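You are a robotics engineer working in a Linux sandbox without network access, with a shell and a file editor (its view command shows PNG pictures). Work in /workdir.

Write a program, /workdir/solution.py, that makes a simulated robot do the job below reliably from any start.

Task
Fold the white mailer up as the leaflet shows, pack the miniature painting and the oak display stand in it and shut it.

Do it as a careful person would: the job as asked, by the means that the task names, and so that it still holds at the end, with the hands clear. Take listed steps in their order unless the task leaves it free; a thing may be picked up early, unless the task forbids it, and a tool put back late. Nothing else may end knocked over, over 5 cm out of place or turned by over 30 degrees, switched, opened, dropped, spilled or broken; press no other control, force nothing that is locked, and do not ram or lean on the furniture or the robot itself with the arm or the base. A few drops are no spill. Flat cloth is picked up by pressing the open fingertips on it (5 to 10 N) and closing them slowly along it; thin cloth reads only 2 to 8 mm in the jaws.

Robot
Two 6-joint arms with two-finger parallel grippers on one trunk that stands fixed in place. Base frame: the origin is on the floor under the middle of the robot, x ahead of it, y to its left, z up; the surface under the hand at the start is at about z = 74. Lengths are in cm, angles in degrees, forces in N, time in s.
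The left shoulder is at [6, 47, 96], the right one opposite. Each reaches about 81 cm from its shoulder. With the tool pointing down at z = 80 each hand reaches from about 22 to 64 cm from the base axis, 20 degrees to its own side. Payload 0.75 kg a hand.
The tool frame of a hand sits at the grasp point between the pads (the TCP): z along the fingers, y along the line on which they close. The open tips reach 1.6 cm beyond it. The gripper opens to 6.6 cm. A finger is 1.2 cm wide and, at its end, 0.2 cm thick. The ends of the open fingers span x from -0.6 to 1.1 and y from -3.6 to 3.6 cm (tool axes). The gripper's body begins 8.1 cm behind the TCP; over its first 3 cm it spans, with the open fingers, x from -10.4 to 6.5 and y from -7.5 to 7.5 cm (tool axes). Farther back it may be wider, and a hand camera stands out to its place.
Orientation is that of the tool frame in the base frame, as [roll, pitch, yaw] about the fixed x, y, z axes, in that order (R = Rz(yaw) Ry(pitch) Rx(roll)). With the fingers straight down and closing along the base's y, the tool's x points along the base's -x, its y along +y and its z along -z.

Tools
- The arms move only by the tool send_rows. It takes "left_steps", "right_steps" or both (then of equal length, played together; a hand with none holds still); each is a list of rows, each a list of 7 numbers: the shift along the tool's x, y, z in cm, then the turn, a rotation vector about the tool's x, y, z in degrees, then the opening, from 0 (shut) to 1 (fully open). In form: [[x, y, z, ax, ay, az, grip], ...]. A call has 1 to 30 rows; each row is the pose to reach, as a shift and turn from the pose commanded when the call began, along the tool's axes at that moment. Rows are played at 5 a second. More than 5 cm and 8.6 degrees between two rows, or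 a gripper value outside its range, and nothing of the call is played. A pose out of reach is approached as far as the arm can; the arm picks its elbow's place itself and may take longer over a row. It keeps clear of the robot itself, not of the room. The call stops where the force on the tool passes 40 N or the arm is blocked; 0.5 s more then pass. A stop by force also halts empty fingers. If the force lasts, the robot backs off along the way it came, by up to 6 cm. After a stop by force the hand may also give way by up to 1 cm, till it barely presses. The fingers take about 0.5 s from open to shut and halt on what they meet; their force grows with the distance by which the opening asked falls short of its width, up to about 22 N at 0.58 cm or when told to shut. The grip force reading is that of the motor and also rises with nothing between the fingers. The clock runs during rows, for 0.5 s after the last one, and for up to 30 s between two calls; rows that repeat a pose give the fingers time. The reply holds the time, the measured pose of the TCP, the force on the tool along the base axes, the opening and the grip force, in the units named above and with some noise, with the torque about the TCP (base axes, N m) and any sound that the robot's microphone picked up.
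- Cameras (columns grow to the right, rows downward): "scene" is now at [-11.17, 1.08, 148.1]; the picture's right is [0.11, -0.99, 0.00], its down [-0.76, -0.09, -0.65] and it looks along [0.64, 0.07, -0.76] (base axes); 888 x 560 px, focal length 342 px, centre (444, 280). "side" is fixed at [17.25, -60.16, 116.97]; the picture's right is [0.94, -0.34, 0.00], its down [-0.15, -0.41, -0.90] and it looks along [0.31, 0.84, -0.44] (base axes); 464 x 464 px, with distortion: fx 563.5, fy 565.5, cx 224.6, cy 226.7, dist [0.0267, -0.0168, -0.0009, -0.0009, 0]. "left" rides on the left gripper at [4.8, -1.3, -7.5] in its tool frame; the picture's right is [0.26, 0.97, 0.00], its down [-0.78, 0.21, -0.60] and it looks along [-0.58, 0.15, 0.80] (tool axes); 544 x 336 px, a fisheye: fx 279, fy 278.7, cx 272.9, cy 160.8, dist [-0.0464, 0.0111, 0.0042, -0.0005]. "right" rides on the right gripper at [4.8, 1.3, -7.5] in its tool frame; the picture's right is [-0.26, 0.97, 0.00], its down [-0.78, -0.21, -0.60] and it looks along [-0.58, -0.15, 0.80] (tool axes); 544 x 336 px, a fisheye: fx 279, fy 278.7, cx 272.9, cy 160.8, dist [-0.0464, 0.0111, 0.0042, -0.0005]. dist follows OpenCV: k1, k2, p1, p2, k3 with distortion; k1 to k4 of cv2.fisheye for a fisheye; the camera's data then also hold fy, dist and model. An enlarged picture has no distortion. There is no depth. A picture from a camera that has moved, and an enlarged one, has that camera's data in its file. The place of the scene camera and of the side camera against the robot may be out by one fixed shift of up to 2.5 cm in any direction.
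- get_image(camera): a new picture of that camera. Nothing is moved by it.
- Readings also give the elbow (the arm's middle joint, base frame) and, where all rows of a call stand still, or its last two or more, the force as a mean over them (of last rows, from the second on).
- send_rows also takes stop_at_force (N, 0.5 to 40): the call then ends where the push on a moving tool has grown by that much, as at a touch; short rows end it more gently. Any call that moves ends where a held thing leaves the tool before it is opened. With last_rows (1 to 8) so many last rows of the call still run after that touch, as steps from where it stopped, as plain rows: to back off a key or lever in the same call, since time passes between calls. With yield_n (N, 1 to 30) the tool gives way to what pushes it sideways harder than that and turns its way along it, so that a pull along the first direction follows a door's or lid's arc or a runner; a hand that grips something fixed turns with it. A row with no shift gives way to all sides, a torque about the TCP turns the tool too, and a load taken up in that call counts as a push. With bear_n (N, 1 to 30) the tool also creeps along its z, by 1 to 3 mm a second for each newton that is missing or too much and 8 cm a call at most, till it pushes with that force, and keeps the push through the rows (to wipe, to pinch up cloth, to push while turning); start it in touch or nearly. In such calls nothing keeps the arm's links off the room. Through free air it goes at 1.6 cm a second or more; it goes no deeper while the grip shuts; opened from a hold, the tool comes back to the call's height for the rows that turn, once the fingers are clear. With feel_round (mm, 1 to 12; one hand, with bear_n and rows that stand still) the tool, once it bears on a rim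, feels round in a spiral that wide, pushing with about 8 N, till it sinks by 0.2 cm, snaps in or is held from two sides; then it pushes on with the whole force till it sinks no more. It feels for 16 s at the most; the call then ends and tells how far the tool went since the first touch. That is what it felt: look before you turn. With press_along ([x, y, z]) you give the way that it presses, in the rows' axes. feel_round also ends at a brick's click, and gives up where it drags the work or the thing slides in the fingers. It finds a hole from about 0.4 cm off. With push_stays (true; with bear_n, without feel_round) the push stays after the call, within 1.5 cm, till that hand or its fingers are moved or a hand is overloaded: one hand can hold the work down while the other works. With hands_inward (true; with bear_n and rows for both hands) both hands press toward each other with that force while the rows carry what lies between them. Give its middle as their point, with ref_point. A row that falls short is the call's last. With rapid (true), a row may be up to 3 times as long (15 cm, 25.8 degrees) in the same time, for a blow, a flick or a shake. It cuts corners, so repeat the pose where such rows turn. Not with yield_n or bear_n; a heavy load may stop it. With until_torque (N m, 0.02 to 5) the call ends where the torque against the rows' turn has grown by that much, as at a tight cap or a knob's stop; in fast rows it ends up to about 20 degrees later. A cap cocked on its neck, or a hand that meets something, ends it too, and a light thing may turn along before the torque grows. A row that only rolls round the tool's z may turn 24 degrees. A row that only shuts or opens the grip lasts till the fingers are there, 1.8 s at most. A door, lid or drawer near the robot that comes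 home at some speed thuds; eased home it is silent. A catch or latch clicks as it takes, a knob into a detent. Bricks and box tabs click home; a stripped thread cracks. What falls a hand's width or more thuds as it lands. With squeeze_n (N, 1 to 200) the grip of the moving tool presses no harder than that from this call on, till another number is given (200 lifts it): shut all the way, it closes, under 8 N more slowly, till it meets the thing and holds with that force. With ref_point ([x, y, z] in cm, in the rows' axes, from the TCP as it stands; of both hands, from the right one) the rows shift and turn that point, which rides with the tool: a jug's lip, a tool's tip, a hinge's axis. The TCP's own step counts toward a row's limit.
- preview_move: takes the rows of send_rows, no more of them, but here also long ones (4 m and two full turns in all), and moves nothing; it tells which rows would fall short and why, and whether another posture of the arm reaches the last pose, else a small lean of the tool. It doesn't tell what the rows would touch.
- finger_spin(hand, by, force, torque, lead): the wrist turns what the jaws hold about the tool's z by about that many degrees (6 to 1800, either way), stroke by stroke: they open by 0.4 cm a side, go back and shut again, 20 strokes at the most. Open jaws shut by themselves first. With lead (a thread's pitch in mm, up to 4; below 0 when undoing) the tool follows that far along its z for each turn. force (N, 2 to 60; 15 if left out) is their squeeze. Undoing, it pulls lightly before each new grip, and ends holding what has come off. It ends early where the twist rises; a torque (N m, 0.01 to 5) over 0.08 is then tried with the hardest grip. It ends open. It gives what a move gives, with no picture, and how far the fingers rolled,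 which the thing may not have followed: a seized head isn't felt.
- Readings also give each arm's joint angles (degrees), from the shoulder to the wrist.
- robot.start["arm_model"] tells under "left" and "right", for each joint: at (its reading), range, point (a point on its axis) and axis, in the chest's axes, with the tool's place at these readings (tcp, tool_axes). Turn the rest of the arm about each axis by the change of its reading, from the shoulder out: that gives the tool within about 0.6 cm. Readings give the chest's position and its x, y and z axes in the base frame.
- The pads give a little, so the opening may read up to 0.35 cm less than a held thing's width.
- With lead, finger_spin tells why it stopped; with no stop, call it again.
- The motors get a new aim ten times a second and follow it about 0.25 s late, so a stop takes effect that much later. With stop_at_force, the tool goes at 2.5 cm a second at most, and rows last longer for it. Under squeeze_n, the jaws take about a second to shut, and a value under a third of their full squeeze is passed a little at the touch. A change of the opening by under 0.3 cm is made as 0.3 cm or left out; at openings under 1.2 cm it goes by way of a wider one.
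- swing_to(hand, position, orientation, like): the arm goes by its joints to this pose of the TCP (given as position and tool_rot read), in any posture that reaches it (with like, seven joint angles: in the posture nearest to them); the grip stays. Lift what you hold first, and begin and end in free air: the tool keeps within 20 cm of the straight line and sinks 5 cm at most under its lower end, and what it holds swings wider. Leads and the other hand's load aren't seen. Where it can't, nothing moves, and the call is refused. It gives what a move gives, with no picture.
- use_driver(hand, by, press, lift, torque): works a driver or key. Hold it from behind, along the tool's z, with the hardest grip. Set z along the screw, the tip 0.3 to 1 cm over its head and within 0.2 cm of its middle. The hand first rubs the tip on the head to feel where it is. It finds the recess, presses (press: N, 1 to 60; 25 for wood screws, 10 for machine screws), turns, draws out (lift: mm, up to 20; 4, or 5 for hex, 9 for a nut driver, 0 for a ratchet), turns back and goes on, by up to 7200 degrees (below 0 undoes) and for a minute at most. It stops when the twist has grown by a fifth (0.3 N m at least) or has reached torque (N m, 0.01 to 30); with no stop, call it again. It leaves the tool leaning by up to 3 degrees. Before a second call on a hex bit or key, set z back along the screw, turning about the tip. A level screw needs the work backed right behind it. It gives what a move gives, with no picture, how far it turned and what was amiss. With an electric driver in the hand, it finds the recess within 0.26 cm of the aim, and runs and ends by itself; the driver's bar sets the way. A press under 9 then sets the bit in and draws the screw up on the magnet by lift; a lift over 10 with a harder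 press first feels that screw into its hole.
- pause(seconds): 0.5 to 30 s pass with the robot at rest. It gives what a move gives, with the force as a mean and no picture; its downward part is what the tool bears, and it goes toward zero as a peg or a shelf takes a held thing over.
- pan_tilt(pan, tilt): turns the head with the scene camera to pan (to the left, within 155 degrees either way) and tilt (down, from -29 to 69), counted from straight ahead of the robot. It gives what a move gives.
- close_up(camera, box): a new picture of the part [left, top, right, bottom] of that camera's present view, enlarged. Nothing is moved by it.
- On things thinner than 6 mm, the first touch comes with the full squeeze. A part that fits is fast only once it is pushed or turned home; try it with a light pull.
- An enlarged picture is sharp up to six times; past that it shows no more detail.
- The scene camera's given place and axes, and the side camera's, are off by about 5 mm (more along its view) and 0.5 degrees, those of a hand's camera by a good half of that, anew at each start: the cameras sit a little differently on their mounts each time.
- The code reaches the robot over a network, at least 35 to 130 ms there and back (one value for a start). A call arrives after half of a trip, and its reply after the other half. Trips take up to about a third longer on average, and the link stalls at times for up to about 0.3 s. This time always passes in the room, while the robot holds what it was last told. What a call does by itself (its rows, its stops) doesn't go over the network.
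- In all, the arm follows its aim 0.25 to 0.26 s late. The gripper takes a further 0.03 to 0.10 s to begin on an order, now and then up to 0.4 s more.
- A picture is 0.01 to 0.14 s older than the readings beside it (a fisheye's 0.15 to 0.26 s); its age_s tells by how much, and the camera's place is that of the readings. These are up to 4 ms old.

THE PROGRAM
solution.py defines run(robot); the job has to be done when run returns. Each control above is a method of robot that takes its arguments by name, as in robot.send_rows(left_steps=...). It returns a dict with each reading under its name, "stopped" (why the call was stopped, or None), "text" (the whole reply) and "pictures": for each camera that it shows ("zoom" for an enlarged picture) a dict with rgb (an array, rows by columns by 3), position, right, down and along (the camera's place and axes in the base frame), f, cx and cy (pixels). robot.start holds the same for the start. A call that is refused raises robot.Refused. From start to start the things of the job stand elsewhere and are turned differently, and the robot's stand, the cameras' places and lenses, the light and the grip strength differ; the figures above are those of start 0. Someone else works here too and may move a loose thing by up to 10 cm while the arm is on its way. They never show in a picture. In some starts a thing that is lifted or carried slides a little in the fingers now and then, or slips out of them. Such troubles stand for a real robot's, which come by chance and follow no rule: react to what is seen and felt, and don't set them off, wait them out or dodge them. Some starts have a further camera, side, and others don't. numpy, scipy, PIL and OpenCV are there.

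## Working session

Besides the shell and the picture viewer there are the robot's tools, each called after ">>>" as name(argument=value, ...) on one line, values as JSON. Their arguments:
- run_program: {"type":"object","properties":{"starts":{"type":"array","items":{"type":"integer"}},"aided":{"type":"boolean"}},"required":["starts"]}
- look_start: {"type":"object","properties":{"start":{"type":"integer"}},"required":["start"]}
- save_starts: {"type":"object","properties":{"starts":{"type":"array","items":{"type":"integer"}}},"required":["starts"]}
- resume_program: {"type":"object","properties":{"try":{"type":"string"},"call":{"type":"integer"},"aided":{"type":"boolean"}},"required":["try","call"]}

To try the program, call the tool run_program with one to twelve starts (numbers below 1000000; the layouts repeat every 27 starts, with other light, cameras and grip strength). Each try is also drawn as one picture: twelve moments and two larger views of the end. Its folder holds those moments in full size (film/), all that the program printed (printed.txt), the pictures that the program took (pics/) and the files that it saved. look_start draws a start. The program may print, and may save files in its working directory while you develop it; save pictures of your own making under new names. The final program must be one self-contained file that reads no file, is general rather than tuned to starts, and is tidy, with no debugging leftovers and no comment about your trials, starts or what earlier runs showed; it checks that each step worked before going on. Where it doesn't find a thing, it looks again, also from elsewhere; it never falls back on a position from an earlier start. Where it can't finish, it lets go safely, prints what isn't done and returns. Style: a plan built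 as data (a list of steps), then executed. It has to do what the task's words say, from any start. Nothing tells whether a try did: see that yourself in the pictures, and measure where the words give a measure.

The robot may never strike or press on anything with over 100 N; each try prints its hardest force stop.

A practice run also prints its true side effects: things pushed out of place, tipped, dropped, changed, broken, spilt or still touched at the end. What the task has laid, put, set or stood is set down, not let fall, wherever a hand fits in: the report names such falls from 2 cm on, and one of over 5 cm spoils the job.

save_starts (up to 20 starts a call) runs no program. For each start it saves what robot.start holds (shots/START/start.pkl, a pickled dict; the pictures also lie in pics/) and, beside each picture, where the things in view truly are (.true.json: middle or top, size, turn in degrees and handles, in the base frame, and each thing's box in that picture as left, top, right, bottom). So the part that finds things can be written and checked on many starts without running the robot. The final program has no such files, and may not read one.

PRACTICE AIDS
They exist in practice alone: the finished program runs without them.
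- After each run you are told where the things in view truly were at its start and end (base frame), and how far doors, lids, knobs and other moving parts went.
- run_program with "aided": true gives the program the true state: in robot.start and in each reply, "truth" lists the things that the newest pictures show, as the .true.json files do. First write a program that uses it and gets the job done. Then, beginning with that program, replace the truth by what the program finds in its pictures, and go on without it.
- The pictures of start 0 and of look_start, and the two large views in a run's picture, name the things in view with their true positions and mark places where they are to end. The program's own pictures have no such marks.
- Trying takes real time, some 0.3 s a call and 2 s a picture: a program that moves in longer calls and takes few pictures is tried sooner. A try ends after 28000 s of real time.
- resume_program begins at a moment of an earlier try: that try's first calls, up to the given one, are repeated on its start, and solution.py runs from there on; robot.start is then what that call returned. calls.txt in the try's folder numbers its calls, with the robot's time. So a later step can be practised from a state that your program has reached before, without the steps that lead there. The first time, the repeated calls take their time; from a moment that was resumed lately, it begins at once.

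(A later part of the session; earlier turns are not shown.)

View /workdir/tmp/a.png

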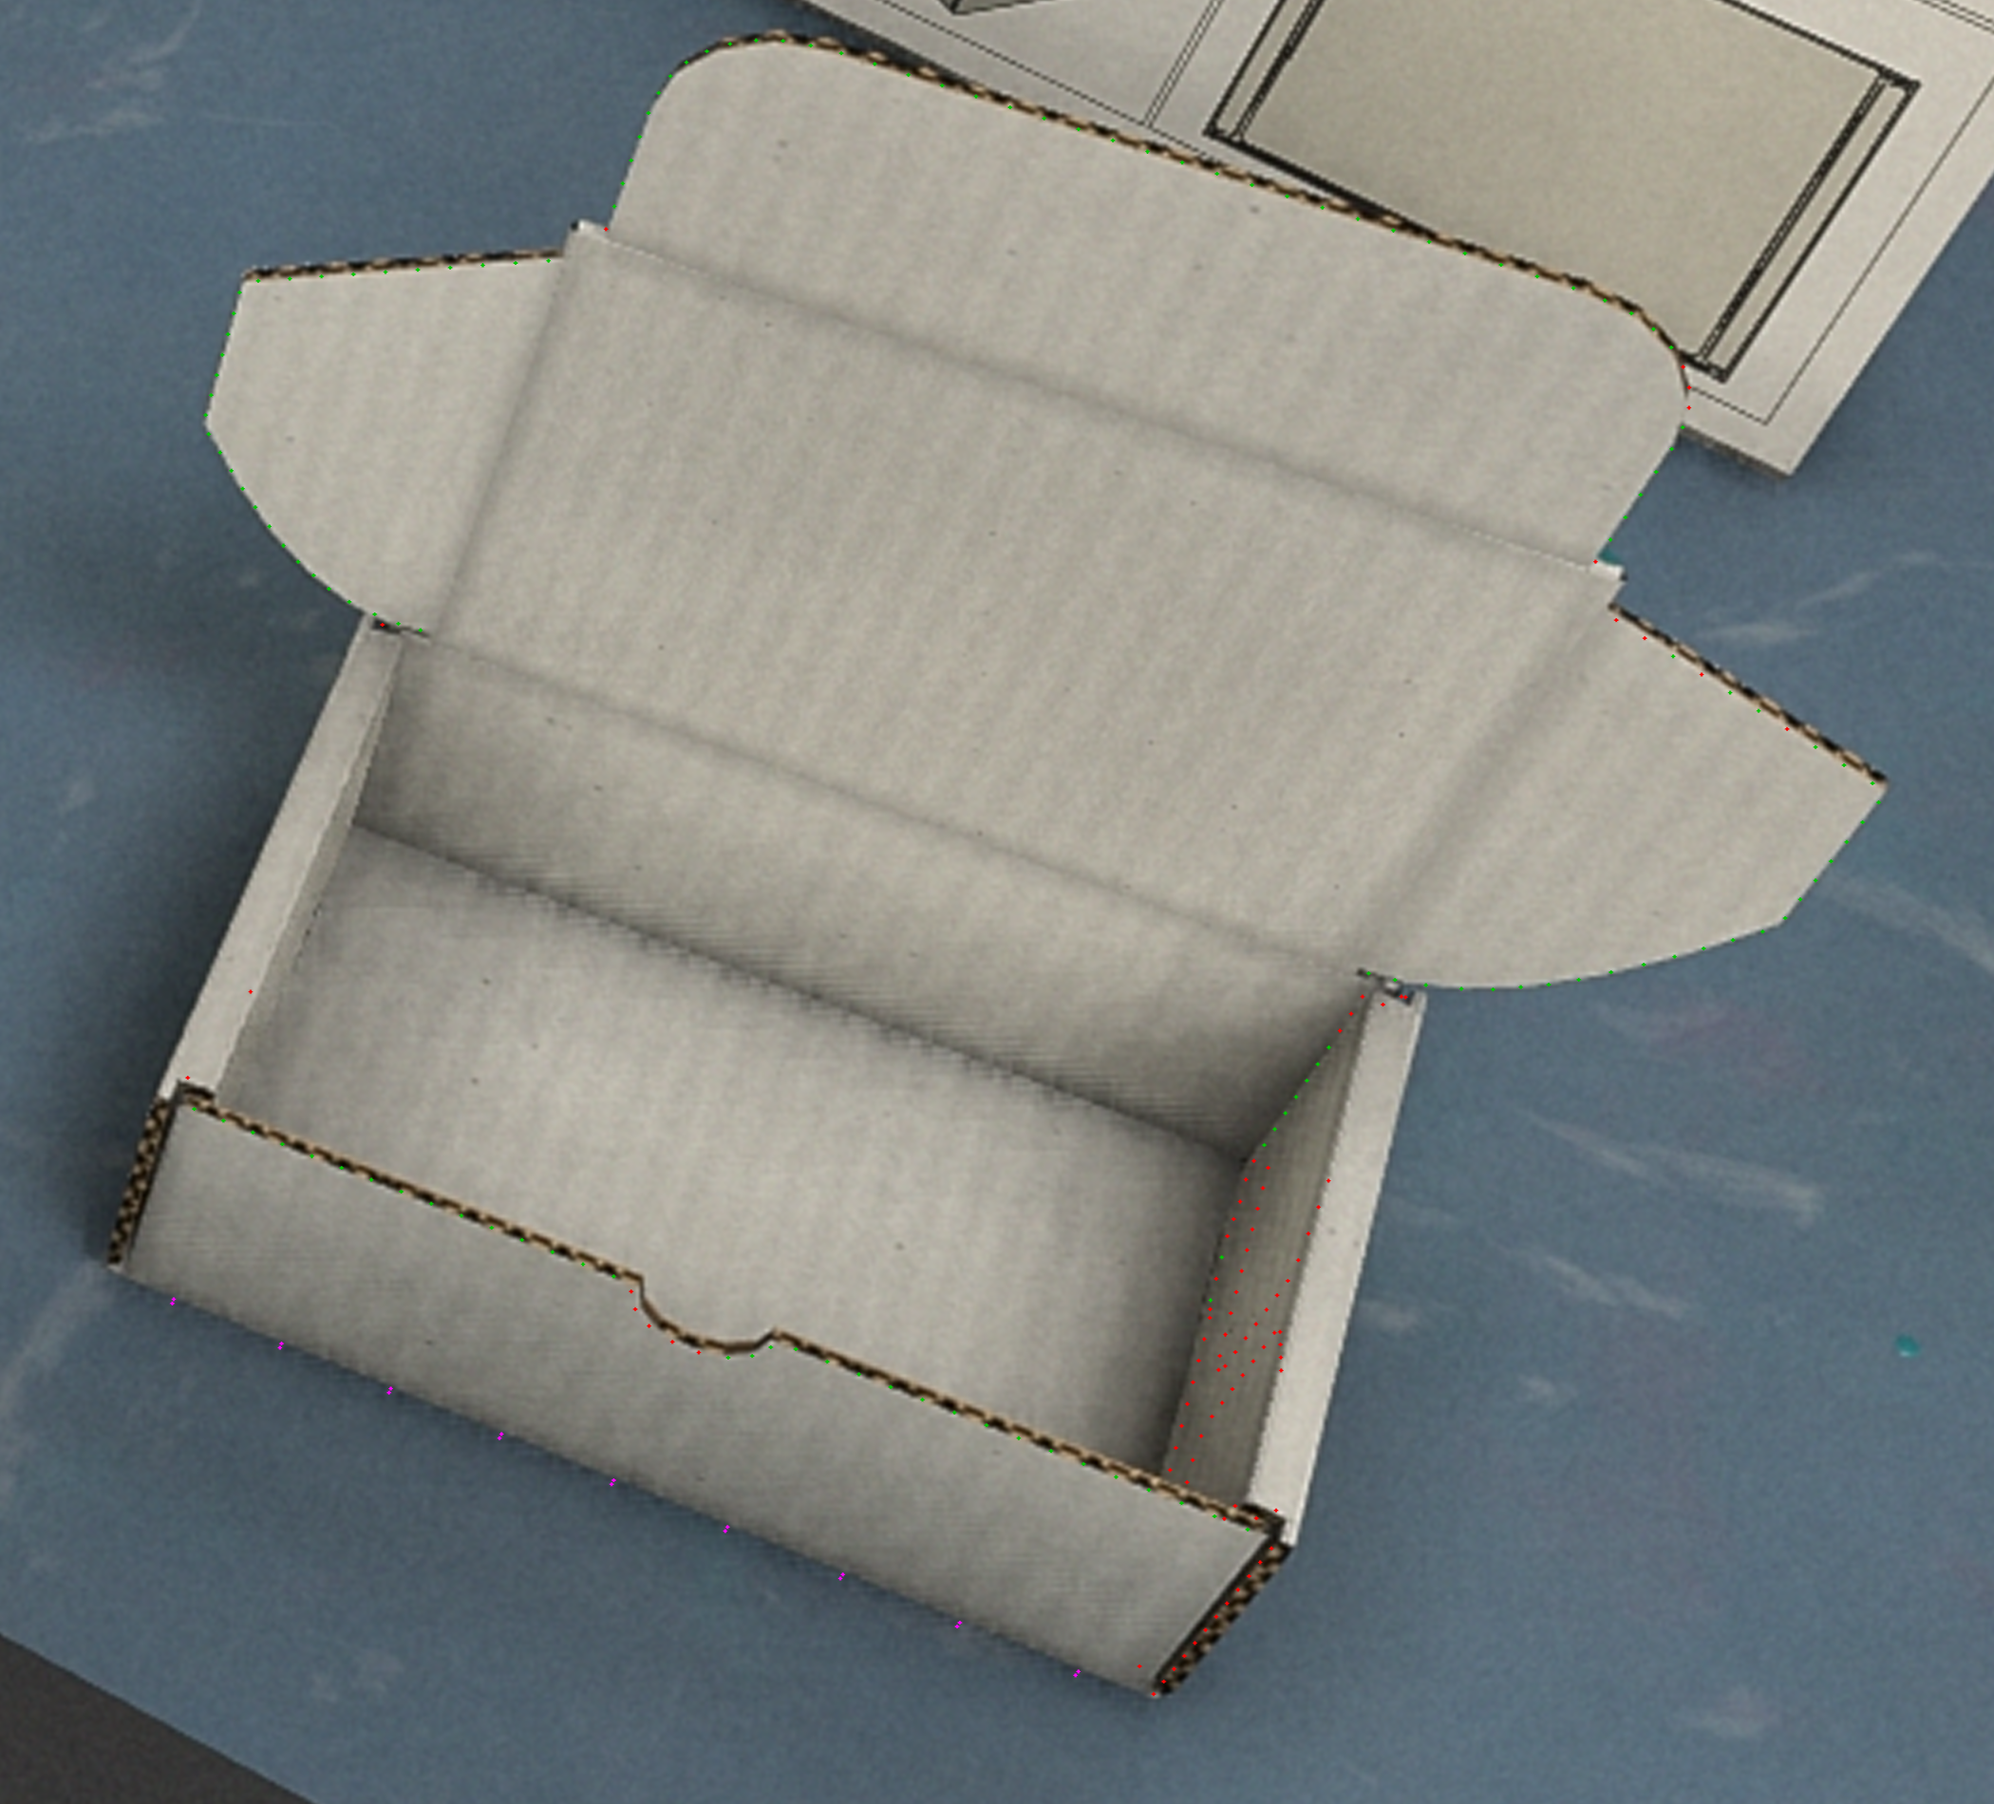

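```bash
cd /workdir; ls; ls dev; wc -l dev/*.py
```

```text
__pycache__
dev
pics
runs
shots
solution.py
start0
tmp
core.py
core_old.py
dbg.py
e1.py
e10.py
e11.py
e12.py
e13.py
e2.py
e3.py
e4.py
e5.py
e6.py
e7.py
e8.py
e9.py
job.py
job_ctx10.py
job_ctx7.py
job_ctx8.py
lib0.py
mk.sh
mock.py
opt.py
q.py
run.py
sheet.py
tools.py
vis.py
   251 dev/core.py
   134 dev/core_old.py
    71 dev/dbg.py
    19 dev/e1.py
    12 dev/e10.py
    11 dev/e11.py
    10 dev/e12.py
    18 dev/e13.py
    34 dev/e2.py
    38 dev/e3.py
    36 dev/e4.py
    51 dev/e5.py
    21 dev/e6.py
    38 dev/e7.py
    37 dev/e8.py
    19 dev/e9.py
   495 dev/job.py
   495 dev/job_ctx10.py
   373 dev/job_ctx7.py
   376 dev/job_ctx8.py
   115 dev/lib0.py
    90 dev/mock.py
    68 dev/opt.py
    14 dev/q.py
    25 dev/run.py
    16 dev/sheet.py
     9 dev/tools.py
   200 dev/vis.py
  3076 total
```

```bash
cd /workdir; cat dev/core.py
```

```text
"""Folds the white mailer, packs the painting and the stand, and shuts the lid."""
import re
import warnings
from dataclasses import dataclass, field, replace

import cv2
import numpy as np
from scipy.spatial.transform import Rotation as Rot

warnings.filterwarnings('ignore', message='Gimbal lock')
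HANDS = ('left', 'right')
TABLE = 74.0
UP = np.array([0, 0, 1.])


class Failed(Exception):
    """A step that cannot be done."""


# ---------------------------------------------------------------- geometry
def sind(a):
    return np.sin(np.radians(a))


def cosd(a):
    return np.cos(np.radians(a))


def unit(v):
    return np.array(v, float)/np.linalg.norm(v)


def rpy(v):
    return Rot.from_euler('xyz', v, degrees=True).as_matrix()


def rot(axis, deg):
    c, s = cosd(deg), sind(deg)
    return np.array({'x': [[1, 0, 0], [0, c, -s], [0, s, c]], 'y': [[c, 0, s], [0, 1, 0], [-s, 0, c]], 'z': [[c, -s, 0], [s, c, 0], [0, 0, 1]]}[axis])


def rotvec(R):
    return np.degrees(Rot.from_matrix(R).as_rotvec())


def turn(v):
    return Rot.from_rotvec(np.radians(v)).as_matrix()


def frame(z, x):
    """Tool axes with the fingers along z and the tool's x as near to x as can be."""
    z = unit(z); x = unit(np.array(x, float)-z*(np.array(x, float)@z))
    return np.column_stack([x, np.cross(z, x), z])


# ---------------------------------------------------------------- the arms
SHOULDER = {'left': np.array([6., 47, 96]), 'right': np.array([6., -47, 96])}
SENSE = {'left': -1, 'right': 1}
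UPPER, FORE, HAND, CRANK = 30.594, 30.0, 19.97, 11.31
LOW, HIGH = np.array([-175, -104, 13, -174, -104, -174.]), np.array([175, 69.7, 177, 174, 125, 174.])
LAG = np.array([0.17, 1.0, 0.45, 0.2, 0.27, 0.25])            # degrees that friction holds each joint back
SAG = np.array([0, 0.025, 0.015, 0.09, 0.07, 0])              # degrees per cm of the hand's lever
STIFF = np.array([250, 300, 780, 100, 400, 30.])              # N cm per degree
TIP = np.array([0.33, 0, 1.62])                               # between the fingers' ends, in the tool frame
OPEN = 6.6


def ik(hand, p, R, near=None):
    """Joint angles for a pose of the TCP, or None."""
    s = SENSE[hand]; w = p-HAND*R[:, 2]-SHOULDER[hand]; d = np.linalg.norm(w)
    if d >= UPPER+FORE:
        return None
    swivel = np.degrees(np.arctan2(w[1], w[0])); tilt = np.degrees(np.arctan2(np.hypot(w[0], w[1]), w[2]))
    a, b = (np.degrees(np.arccos((u*u+d*d-v*v)/(2*u*d))) for u, v in ((UPPER, FORE), (FORE, UPPER)))
    M = (rot('z', swivel)@rot('y', tilt+b)).T@R
    wrist = np.degrees([s*np.arctan2(M[1, 2], M[0, 2]), np.arccos(np.clip(M[2, 2], -1, 1)), s*np.arctan2(M[2, 1], -M[2, 0])])
    q = np.array([s*swivel, tilt-a-CRANK, a+b+CRANK, *wrist])
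    if near is None:
        return q
    ways = [q, q*[1, 1, 1, 1, -1, 1]+[0, 0, 0, 180, 0, 180]]
    return min(((v-near+180) % 360-180+near for v in ways), key=lambda v: np.abs(v-near).sum())


def within(q, margin=0):
    return q is not None and bool(np.all(q >= LOW+margin) and np.all(q <= HIGH-margin))


def chain(hand, q):
    """The TCP, the tool's axes, and a point and the axis of every joint."""
    s = SENSE[hand]; base = rot('z', s*q[0]); shoulder = SHOULDER[hand]
    elbow = shoulder+UPPER*(base@rot('y', q[1]+CRANK))[:, 2]
    fore = base@rot('y', q[1]+q[2]); wrist = elbow+FORE*fore[:, 2]
    rolled = fore@rot('z', s*q[3]); R = rolled@rot('y', q[4])@rot('z', s*q[5])
    return (wrist+HAND*R[:, 2], R, np.array([shoulder, shoulder, elbow, wrist, wrist, wrist]),
            np.array([s*UP, base[:, 1], base[:, 1], s*fore[:, 2], rolled[:, 1], s*R[:, 2]]))


@dataclass
class Aim:
    """Where a hand is to be: at is the end of the finger on the tool's side (-1 or 1; 0 for between the two)."""
    at: np.ndarray
    R: np.ndarray
    gap: float = OPEN
    side: int = 0
    push: np.ndarray = field(default_factory=lambda: np.zeros(3))     # the force that it is to bear with
    bite: float = 0.                                                  # how much narrower than gap the jaws are told to go
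    note: dict = None

    def tip(self, side=0):
        return self.at+self.R[:, 1]*(side-self.side)*self.gap/2

    def outline(self):
        """Points on the edges of the finger that is meant, or of both."""
        b = np.arange(0, 5.8, 0.15); sides = [self.side] if self.side else [-1, 1]
        return np.concatenate([np.column_stack([x, s*y, -b])@self.R.T+self.tip(s) for s in sides for x in (-0.52-0.32*b, 0.52+0.19*b) for y in (0.08*b, 0.1+0.45*b)])

    def toward(self, goal, f):
        mix = lambda a, b: a+f*(b-a)
        return Aim(mix(self.tip(goal.side), goal.at), self.R@turn(f*rotvec(self.R.T@goal.R)), mix(self.gap, goal.gap), goal.side,
                   mix(self.push, goal.push), mix(self.bite, goal.bite), goal.note)


class Arm:
    """One arm's readings, and what is known of their errors."""

    def __init__(self, rig, name):
        self.rig, self.name = rig, name
        self.offset = np.zeros(6)                                     # from the read to the true joint angles
        self.trail = np.array([-LAG, LAG])                            # what a joint trails by, going up and going down
        self.command = (*self.read(), self.gap/OPEN); self.aim = self.now()

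    def read(self):
        return np.array(self.rig.last[self.name+'_position'], float), rpy(self.rig.last[self.name+'_tool_rot'])

    @property
    def gap(self):
        return self.rig.last[self.name+'_finger_gap']

    @property
    def force(self):
        return np.array(self.rig.last[self.name+'_contact_force'], float)

    def joints(self):
        raw = np.delete(np.array(self.rig.last[self.name+'_joint angles'], float), 2); q = ik(self.name, *self.read(), raw)
        return raw if q is None or np.abs(q-raw).max() > 1.5 else q

    def now(self):
        p, R = chain(self.name, self.joints()+self.offset)[:2]
        return Aim(p+R@TIP, R, self.gap)

    def solve(self, aim, near=None):
        q = ik(self.name, aim.tip()-aim.R@TIP, aim.R, near)
        return None if q is None else q-self.offset

    def rows(self, aims):
        """Poses to command so that the soft joints end up at the aims; the last joint angles; the way that each joint went."""
        q = self.joints(); rows = []
        for aim in aims:
            last, q = q, self.solve(aim, q)
            if not within(q):
                raise Failed(f'the {self.name} hand cannot reach {aim.at.round(1)}')
            way = np.clip((q-last)/0.1, -1, 1); _, R, points, axes = chain(self.name, q)
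            torque = lambda at, force: np.sum(np.cross(at-points, force)*axes, 1)
            trail = SAG*torque(points[3]+9*R[:, 2]-R[:, 0], -UP)+self.trail[0]*(1+way)/2+self.trail[1]*(1-way)/2
            rows.append((*chain(self.name, np.clip(q-trail+torque(aim.at, aim.push)/STIFF, LOW, HIGH))[:2], np.clip((aim.gap-aim.bite)/OPEN, 0, 1)))
        return rows, q, way


class Rig:
    def __init__(self, robot):
        self.robot, self.last = robot, robot.start
        self.arms = {name: Arm(self, name) for name in HANDS}

    def swing(self, hand, aim, flipped=False):
        """Goes to an aim joint by joint; flipped bends the wrist the other way."""
        arm = self.arms[hand]; q = arm.solve(aim)
        if flipped and q is not None:
            q = arm.solve(aim, (q*[1, 1, 1, 1, -1, 1]+[180, 180, 180, 0, 180, 0]) % 360-180)
        if not within(q):
            raise Failed(f'the {hand} hand cannot reach {aim.at.round(1)}')
        p, R = chain(hand, q)[:2]
        self.last = self.robot.swing_to(hand=hand, position=p.tolist(), orientation=Rot.from_matrix(R).as_euler('xyz', degrees=True).tolist(), like=np.insert(q, 2, 0).tolist())
        arm.command = p, R, arm.command[2]; arm.aim = replace(arm.aim, at=aim.tip(), R=aim.R, side=0)

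    def move(self, ways, step=2.0, spin=5.0, hold=0, free=False, **options):
        """Takes each hand named in ways through its aims, in step with the other. Returns why it stopped, if it did."""
        ways = {self.arms[hand]: way if isinstance(way, list) else [way] for hand, way in ways.items()}
        aims = {arm: [arm.aim] for arm in ways}
        for i in range(max(map(len, ways.values()))):
            legs = {arm: (aims[arm][-1], way[min(i, len(way)-1)]) for arm, way in ways.items()}
            n = int(np.ceil(max(max(np.linalg.norm(b.at-a.tip(b.side))/step, np.linalg.norm(rotvec(a.R.T@b.R))/spin, np.linalg.norm(b.push-a.push)/10, abs(b.side*(b.gap-a.gap))/0.6, 0.1) for a, b in legs.values())))
            for arm, (a, b) in legs.items():
                aims[arm] += [a.toward(b, (k+1)/n) for k in range(n)]
        plans = {arm: arm.rows(aims[arm][1:]) for arm in ways}; before = {arm: arm.joints() for arm in ways}
        stopped = self.send({arm: rows+rows[-1:]*hold for arm, (rows, _, _) in plans.items()}, **options)
        for arm, (_, q, way) in plans.items():
            arm.aim = aims[arm][-1]
            if free and not stopped:
                for j in np.nonzero((np.abs(way) == 1) & (np.abs(arm.joints()-before[arm]) > 0.3))[0]:
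                    arm.trail[int(way[j] < 0), j] += 0.4*np.clip(arm.joints()[j]-q[j], -0.5, 0.5)
        if stopped:
            for arm in self.arms.values():
                arm.command = (*arm.read(), arm.command[2]); arm.aim = replace(arm.now(), gap=arm.aim.gap, bite=arm.aim.bite)
        return stopped

    def send(self, rows, **options):
        done = {arm: [arm.command] for arm in rows}
        while next(iter(rows.values())):
            if any(np.linalg.norm(r[0][0]-done[arm][-1][0]) > 4.8 or np.linalg.norm(rotvec(done[arm][-1][1].T@r[0][1])) > 8.3 for arm, r in rows.items()):
                for arm, r in rows.items():
                    p, R = done[arm][-1][:2]; r.insert(0, ((p+r[0][0])/2, R@turn(rotvec(R.T@r[0][1])/2), r[0][2]))
            else:
                for arm, r in rows.items():
                    done[arm].append(r.pop(0))
        for i in range(1, len(next(iter(done.values()))), 30):
            steps = {}
            for arm, r in done.items():
                p0, R0, _ = arm.command; arm.command = r[i:i+30][-1]
                steps[arm.name+'_steps'] = [[*(R0.T@(p-p0)).tolist(), *rotvec(R0.T@R).tolist(), float(grip)] for p, R, grip in r[i:i+30]]
            self.last = self.robot.send_rows(**steps, **options)
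            eased = re.search(r'row (\d+).*held thing left', self.last['stopped'] or '')
            if eased:                                                 # card that eases between the fingers counts as lost
                rest = {arm: r[min(i+int(eased[1])-1, len(r)-1):] for arm, r in done.items()}
                rest = {arm: rest.get(arm, [arm.command]*len(next(iter(rest.values())))) for arm in self.arms.values()}
                for arm in rest:
                    arm.command = (*arm.read(), arm.command[2])
                return self.send(rest, **options)
            if self.last['stopped'] or 'out of reach' in self.last['text']:
                return self.last['stopped'] or 'out of reach'
        return None

    def travel(self, ways, **options):
        """A move through free air, on which the wrist rolls the way that its range allows."""
        paths = {}
        for hand, way in ways.items():
            arm = self.arms[hand]; start = arm.aim; q = arm.joints(); paths[hand] = []
            for goal in way if isinstance(way, list) else [way]:
                end = arm.solve(goal)
                if not within(end):
                    raise Failed(f'the {hand} hand cannot reach {goal.at.round(1)}')
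                for f in (0.25, 0.5, 0.75):
                    between = replace(start.toward(goal, f), R=chain(hand, q+f*(end-q)+arm.offset)[1])
                    paths[hand].append(between)
                paths[hand].append(goal); start, q = goal, end
        return self.move(paths, step=4., spin=7.5, free=True, **options)

    def settle(self, hand, tolerance=0.08, tries=3):
        arm = self.arms[hand]
        for _ in range(tries):
            if np.linalg.norm(arm.now().at-arm.aim.tip()) > tolerance:
                self.move({hand: arm.aim}, free=True)
```

```bash
cd /workdir; cat dev/vis.py
```

```text
# ---------------------------------------------------------------- the mailer's shape
THICK = 0.3


def _panels():
    """name: (parent, point on the crease, way out from the crease, cut edges), all in the flat blank's frame."""
    def arc(cx, cy, r, a, b, n=5):
        return [(cx+r*cosd(t), cy+r*sind(t)) for t in np.linspace(a, b, n)]
    ear = [(8.97, 5.95), (13.75, 5.95), (14.1, 6.3), (14.1, 9.75), (11.6, 11.2), (8.97, 11.37)]
    inner = [(15.92, 5.4), (21.4, 5.07), (21.4, 4.05), (21.7, 3.95), (21.7, 2.0), (21.4, 1.9)]
    tuck = [(7.7, 22.5), *arc(5.6, 25.7, 2.1, 0, 90)]
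    out = {
        'floor': (None, (0, 0), (0, 0), [[(-9.32, -5.65)], [(9.32, -5.65)], [(9.32, 5.65)], [(-9.32, 5.65)]]),
        'front': ('floor', (0, -5.65), (0, -1), [[(8.97, -5.65)], [(8.97, -11.55), *arc(0, -11.55, 1.25, 0, 180), (-8.97, -11.55)], [(-8.97, -5.65)]]),
        'back': ('floor', (0, 5.65), (0, 1), [[(8.97, 5.65)], [(8.97, 11.55)], [(-8.97, 11.55)], [(-8.97, 5.65)]]),
        'lid': ('back', (0, 11.55), (0, 1), [[(8.18, 11.55)], [(8.18, 22.5)], [(-8.18, 22.5)], [(-8.18, 11.55)]]),
        'tuck': ('lid', (0, 22.5), (0, 1), [tuck+[(-x, y) for x, y in tuck[::-1]]])}
    for side, s in (('left', -1), ('right', 1)):
        def put(name, parent, x, cuts):
            out[f'{side} {name}'] = (parent, (s*x, 0), (s, 0), [[(s*a, b) for a, b in cut] for cut in cuts])
        put('front ear', 'front', 8.99, [[(x, -y) for x, y in ear]])
        put('back ear', 'back', 8.99, [ear])
        put('outer', 'floor', 9.32, [[(9.32, 5.8), (15.22, 5.8)], [(15.22, -5.8), (9.32, -5.8)]])
        put('top', f'{side} outer', 15.22, [[(15.22, 5.4), (15.92, 5.4)], [(15.92, -5.4), (15.22, -5.4)]])
        put('inner', f'{side} top', 15.92, [inner+[(x, -y) for x, y in inner[::-1]]])
        put('wing', 'lid', 8.18, [[(8.18, 11.85), (9, 12), (10, 12.45), (11, 13.35), (12, 14.7), (13.1, 16.4), (13.1, 20.1), (8.18, 21.82)]])
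    return out


PANELS = _panels()
OUTLINES = {name: np.array([p for cut in cuts for p in cut], float) for name, (_, _, _, cuts) in PANELS.items()}


def _rim(name, spacing=0.5):
    """Points along a panel's cut edges, and the way out of the panel at each."""
    x, y = OUTLINES[name].T
    sense = np.sign(np.sum(x*np.roll(y, -1)-y*np.roll(x, -1)))
    rim = []
    for cut in PANELS[name][3]:
        for a, b in zip(np.array(cut[:-1]), np.array(cut[1:])):
            n = int(round(np.linalg.norm(b-a)/spacing)); d = unit(b-a)
            rim += [(*(a+(b-a)*(i+0.5)/n), sense*d[1], -sense*d[0]) for i in range(n)]
    return np.array(rim).reshape(-1, 4)


RIMS = {name: _rim(name) for name in PANELS}


def placed(state):
    """Rotation and origin of every panel, for a state with x, y, yaw and the creases' angles."""
    out = {'floor': (rot('z', state['yaw']), np.array([state['x'], state['y'], TABLE+THICK/2]))}
    for name, (parent, at, way, _) in PANELS.items():
        if parent:
            R, p = out[parent]; at = np.array([*at, 0.]); a = state.get(name, 0.)
            K = np.array([[0, 0, -way[0]], [0, 0, -way[1]], [way[0], way[1], 0]])
            fold = np.eye(3)+sind(a)*K+(1-cosd(a))*K@K
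            out[name] = (R@fold, p+R@(at-fold@at))
    return out


# ---------------------------------------------------------------- cameras
class View:
    """A picture, with its camera turned about pivot and shifted from the place that is given for it."""

    def __init__(self, picture, pivot=np.zeros(3), shift=np.zeros(3), R=np.eye(3)):
        self.rgb = np.asarray(picture['rgb'])[..., :3].astype(np.uint8)
        self.pivot = pivot+shift
        self.at = self.pivot+R@(np.array(picture['position'], float)-pivot)
        self.axes = R@Rot.from_matrix(np.column_stack([picture[k] for k in ('right', 'down', 'along')])).as_matrix()
        self.f = np.array([picture['f'], picture.get('fy') or picture['f']], float)
        self.centre = np.array([picture['cx'], picture['cy']], float)
        self.dist = picture.get('dist'); self.fisheye = 'fish' in str(picture.get('model'))

    def pixels(self, points, state={}):
        at, axes = self.pose(state)
        v = (np.asarray(points, float)-at)@axes
        if self.fisheye:
            r = np.hypot(v[..., 0], v[..., 1])+1e-9; t = np.arctan2(r, v[..., 2])
            scale = t*(1+sum(k*t**(2*i+2) for i, k in enumerate(self.dist)))/r
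        else:
            scale = 1/np.maximum(v[..., 2], 1e-3)
        return v[..., :2]*scale[..., None]*self.f+self.centre

    def pose(self, state):
        shift = np.array([state.get('cam '+k, 0.) for k in 'xyz']); twist = np.array([state.get('cam r'+k, 0.) for k in 'xyz'])
        R = turn(twist)
        return self.pivot+shift+R@(self.at-self.pivot), R@self.axes

    def sample(self, image, px):
        return cv2.remap(image, px[..., 0].astype(np.float32)-HALF, px[..., 1].astype(np.float32)-HALF, cv2.INTER_LINEAR, borderMode=cv2.BORDER_REPLICATE)

    def inside(self, px, margin=3):
        return np.all((px > margin) & (px < np.array(self.rgb.shape[1::-1])-margin), axis=-1)


HALF = 0.5


def over(name, points):
    """Which points, given in a panel's own frame, lie over it."""
    poly = OUTLINES[name]; nxt = np.roll(poly, -1, 0); dy = nxt[:, 1]-poly[:, 1]; x, y = points[:, :1], points[:, 1:2]
    crossing = ((poly[:, 1] > y) != (nxt[:, 1] > y)) & (x < poly[:, 0]+(y-poly[:, 1])*(nxt[:, 0]-poly[:, 0])/np.where(dy, dy, 1))
    return crossing.sum(1) % 2 == 1


def hidden(points, eye, panels, own):
    """Which points another panel hides from the eye."""
    out = np.zeros(len(points), bool)
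    for name, (R, p) in panels.items():
        a = (eye-p)@R; b = (points-p)@R
        t = a[2]/(a[2]-b[:, 2]+1e-9)
        out |= over(name, a+t[:, None]*(b-a)) & (t > 0) & (t < 1) & (np.abs(b[:, 2]) > THICK) & (own != name)
    return out


def snap(view, light, edges, state, spread, reaches, floor):
    """Moves the values named in spread (their likely errors) till a shape's edges lie on those in the picture.

    edges(state, sight) gives points on the edges, the way out of the shape and along the edge at each, and, if sight
    is set, which of them show. The shape is lighter than floor in the picture light, and its surround darker."""
    keys = list(spread); sigma = np.array([spread[k] for k in keys]); first = np.array([state.get(k, 0.) for k in keys]); value = first.copy()

    def at(values):
        return {**state, **dict(zip(keys, values))}

    def seen(values):
        return view.pixels(edges(at(values), False)[0], at(values))
    for reach in reaches:
        now = at(value); points, out, along, shown = edges(now, True); px = seen(value)
        tangent = view.pixels(points+0.1*along, now)-px; normal = tangent[:, ::-1]*[1, -1]; normal /= np.linalg.norm(normal, axis=1, keepdims=True)+1e-9
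        widen = np.sum((view.pixels(points+0.1*out, now)-px)*normal, 1)/0.1; normal *= np.sign(widen)[:, None]
        scale = view.f[0]/np.linalg.norm(points-view.pose(now)[0], axis=1)
        steps = np.linspace(-1, 1, 41)*np.maximum(reach*scale, 3)[:, None]
        line = px[:, None]+steps[..., None]*normal[:, None]
        gap = np.maximum(1.2, 0.03*scale)[:, None, None]*normal[:, None]
        before = sum(view.sample(light, line-gap+k*tangent[:, None]) for k in (-1.5, 0, 1.5))/3
        after = sum(view.sample(light, line+gap+k*tangent[:, None]) for k in (-1.5, 0, 1.5))/3
        drop = (before-after)/(before+20)*(before > floor)
        best = np.argmax(drop*(1-0.3*np.linspace(-1, 1, 41)**2), 1); rows = np.arange(len(px))
        weight = np.clip(drop-0.7*drop[rows, best][:, None], 0, None)*(np.abs(np.arange(41)-best[:, None]) <= 6)+1e-12
        shown = shown & view.inside(px) & (np.abs(widen) > 0.12*scale)
        good = shown & (drop[rows, best] > 0.12) & (best > 0) & (best < 40)
        target = px+((weight*steps).sum(1)/weight.sum(1))[:, None]*normal

        def misses(values):
            return (np.sum((seen(values)-target)*normal, 1)/scale)[good]
        miss = misses(value); step = np.zeros(len(keys))
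        slope = np.column_stack([(misses(value+d)-miss)/0.01 for d in np.diag(sigma*0.01)])
        for tol in reach*np.array([0.5, 0.3, 0.2, 0.2, 0.2]):
            w = 1/(1+((miss+slope@step)/tol)**2)**2/(3*tol)**2
            firmness = slope.T@(slope*w[:, None])+np.eye(len(keys))
            step = -np.linalg.solve(firmness, slope.T@(w*miss)+(value-first)/sigma)
        value = value+step*sigma
    on = np.zeros(len(px), bool); on[good] = np.abs(misses(value)) < 0.08
    doubt = np.linalg.inv(firmness)*np.outer(sigma, sigma)
    return dict(state=at(value), doubt=doubt, error=dict(zip(keys, np.sqrt(np.diag(doubt)))), px=seen(value), on=on, vis=shown)


def fit(view, state, spread, reaches=(1.0, 0.5, 0.25, 0.12), use=None):
    """Lays the mailer's cut edges on those in the picture."""
    names = [n for n in (use or PANELS) if len(RIMS[n])]
    own = np.concatenate([[n]*len(RIMS[n]) for n in names]); face = {}

    def edges(now, sight):
        panels = placed(now); eye = view.pose(now)[0]
        if sight:
            face.update({n: np.sign((eye-panels[n][1])@panels[n][0][:, 2])*THICK/2 for n in names})
        points = np.concatenate([RIMS[n][:, :2]@panels[n][0].T[:2]+face[n]*panels[n][0][:, 2]+panels[n][1] for n in names])
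        if not sight:
            return (points,)
        out = np.concatenate([RIMS[n][:, 2:]@panels[n][0].T[:2] for n in names])
        along = np.concatenate([RIMS[n][:, :1:-1]*[1, -1]@panels[n][0].T[:2] for n in names])
        return points, out, along, ~hidden(points, eye, panels, own)
    light = cv2.GaussianBlur(view.rgb[..., [0, 2]].min(2).astype(np.float32), (0, 0), 0.8)
    result = snap(view, light, edges, state, spread, reaches, 70)
    result.update(found={n: int(result['on'][own == n].sum()) for n in names}, shown={n: int(result['vis'][own == n].sum()) for n in names})
    return result


FINGER = dict(near=0.85, far=-0.19, end=1.62, thick=0.08, flank=0.32, recess=0.08, ridge=0.19, back=0.47)


def fit_fingers(view, tcp, R, gap, spread={}):
    """How far the hand camera sits from its given place, in base axes, by the outline of the fingertips."""
    def edges(now, sight):
        points, out, along = [], [], []
        for s in (-1, 1):
            near = np.array([now['near'], s*gap/2, now['end']]); far = np.array([now['far'], s*gap/2, now['end']])
            for a, b, way, n in ((near+0.2*(far-near), far+0.2*(near-far), [0, 0, 1], 8),
                                 (far+0.3*np.array([-now['flank'], s*now['recess'], -1]), far+2.2*np.array([-now['flank'], s*now['recess'], -1]), [-1, -s, 0], 12),
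                                 (near+[0, s*now['thick'], 0]+0.3*np.array([now['ridge'], s*now['back'], -1]), near+[0, s*now['thick'], 0]+2.2*np.array([now['ridge'], s*now['back'], -1]), [1, s, 0], 12)):
                points += list(np.linspace(a, b, n)); out += [unit(way)]*n; along += [unit(b-a)]*n
        return np.array(points)@R.T+tcp, np.array(out)@R.T, np.array(along)@R.T, True
    dark = 255-cv2.GaussianBlur(np.minimum(view.rgb.max(2), 125).astype(np.float32), (0, 0), 0.8)*2
    shape = np.array(edges(FINGER, True)[:2]); inner, outer = shape[0]-0.12*shape[1], shape[0]+0.12*shape[1]
    grid = np.stack(np.meshgrid(*[np.arange(-0.7, 0.71, 0.07)]*3), -1).reshape(-1, 1, 3)
    contrast = np.minimum(view.sample(dark, view.pixels(inner-grid))-view.sample(dark, view.pixels(outer-grid)), 60).mean(1)
    guess = dict(zip(('cam x', 'cam y', 'cam z'), grid[np.argmax(contrast), 0]))
    return snap(view, dark, edges, {**FINGER, **guess}, spread or dict.fromkeys(guess, 0.3), (0.25, 0.12, 0.08), 80)
```

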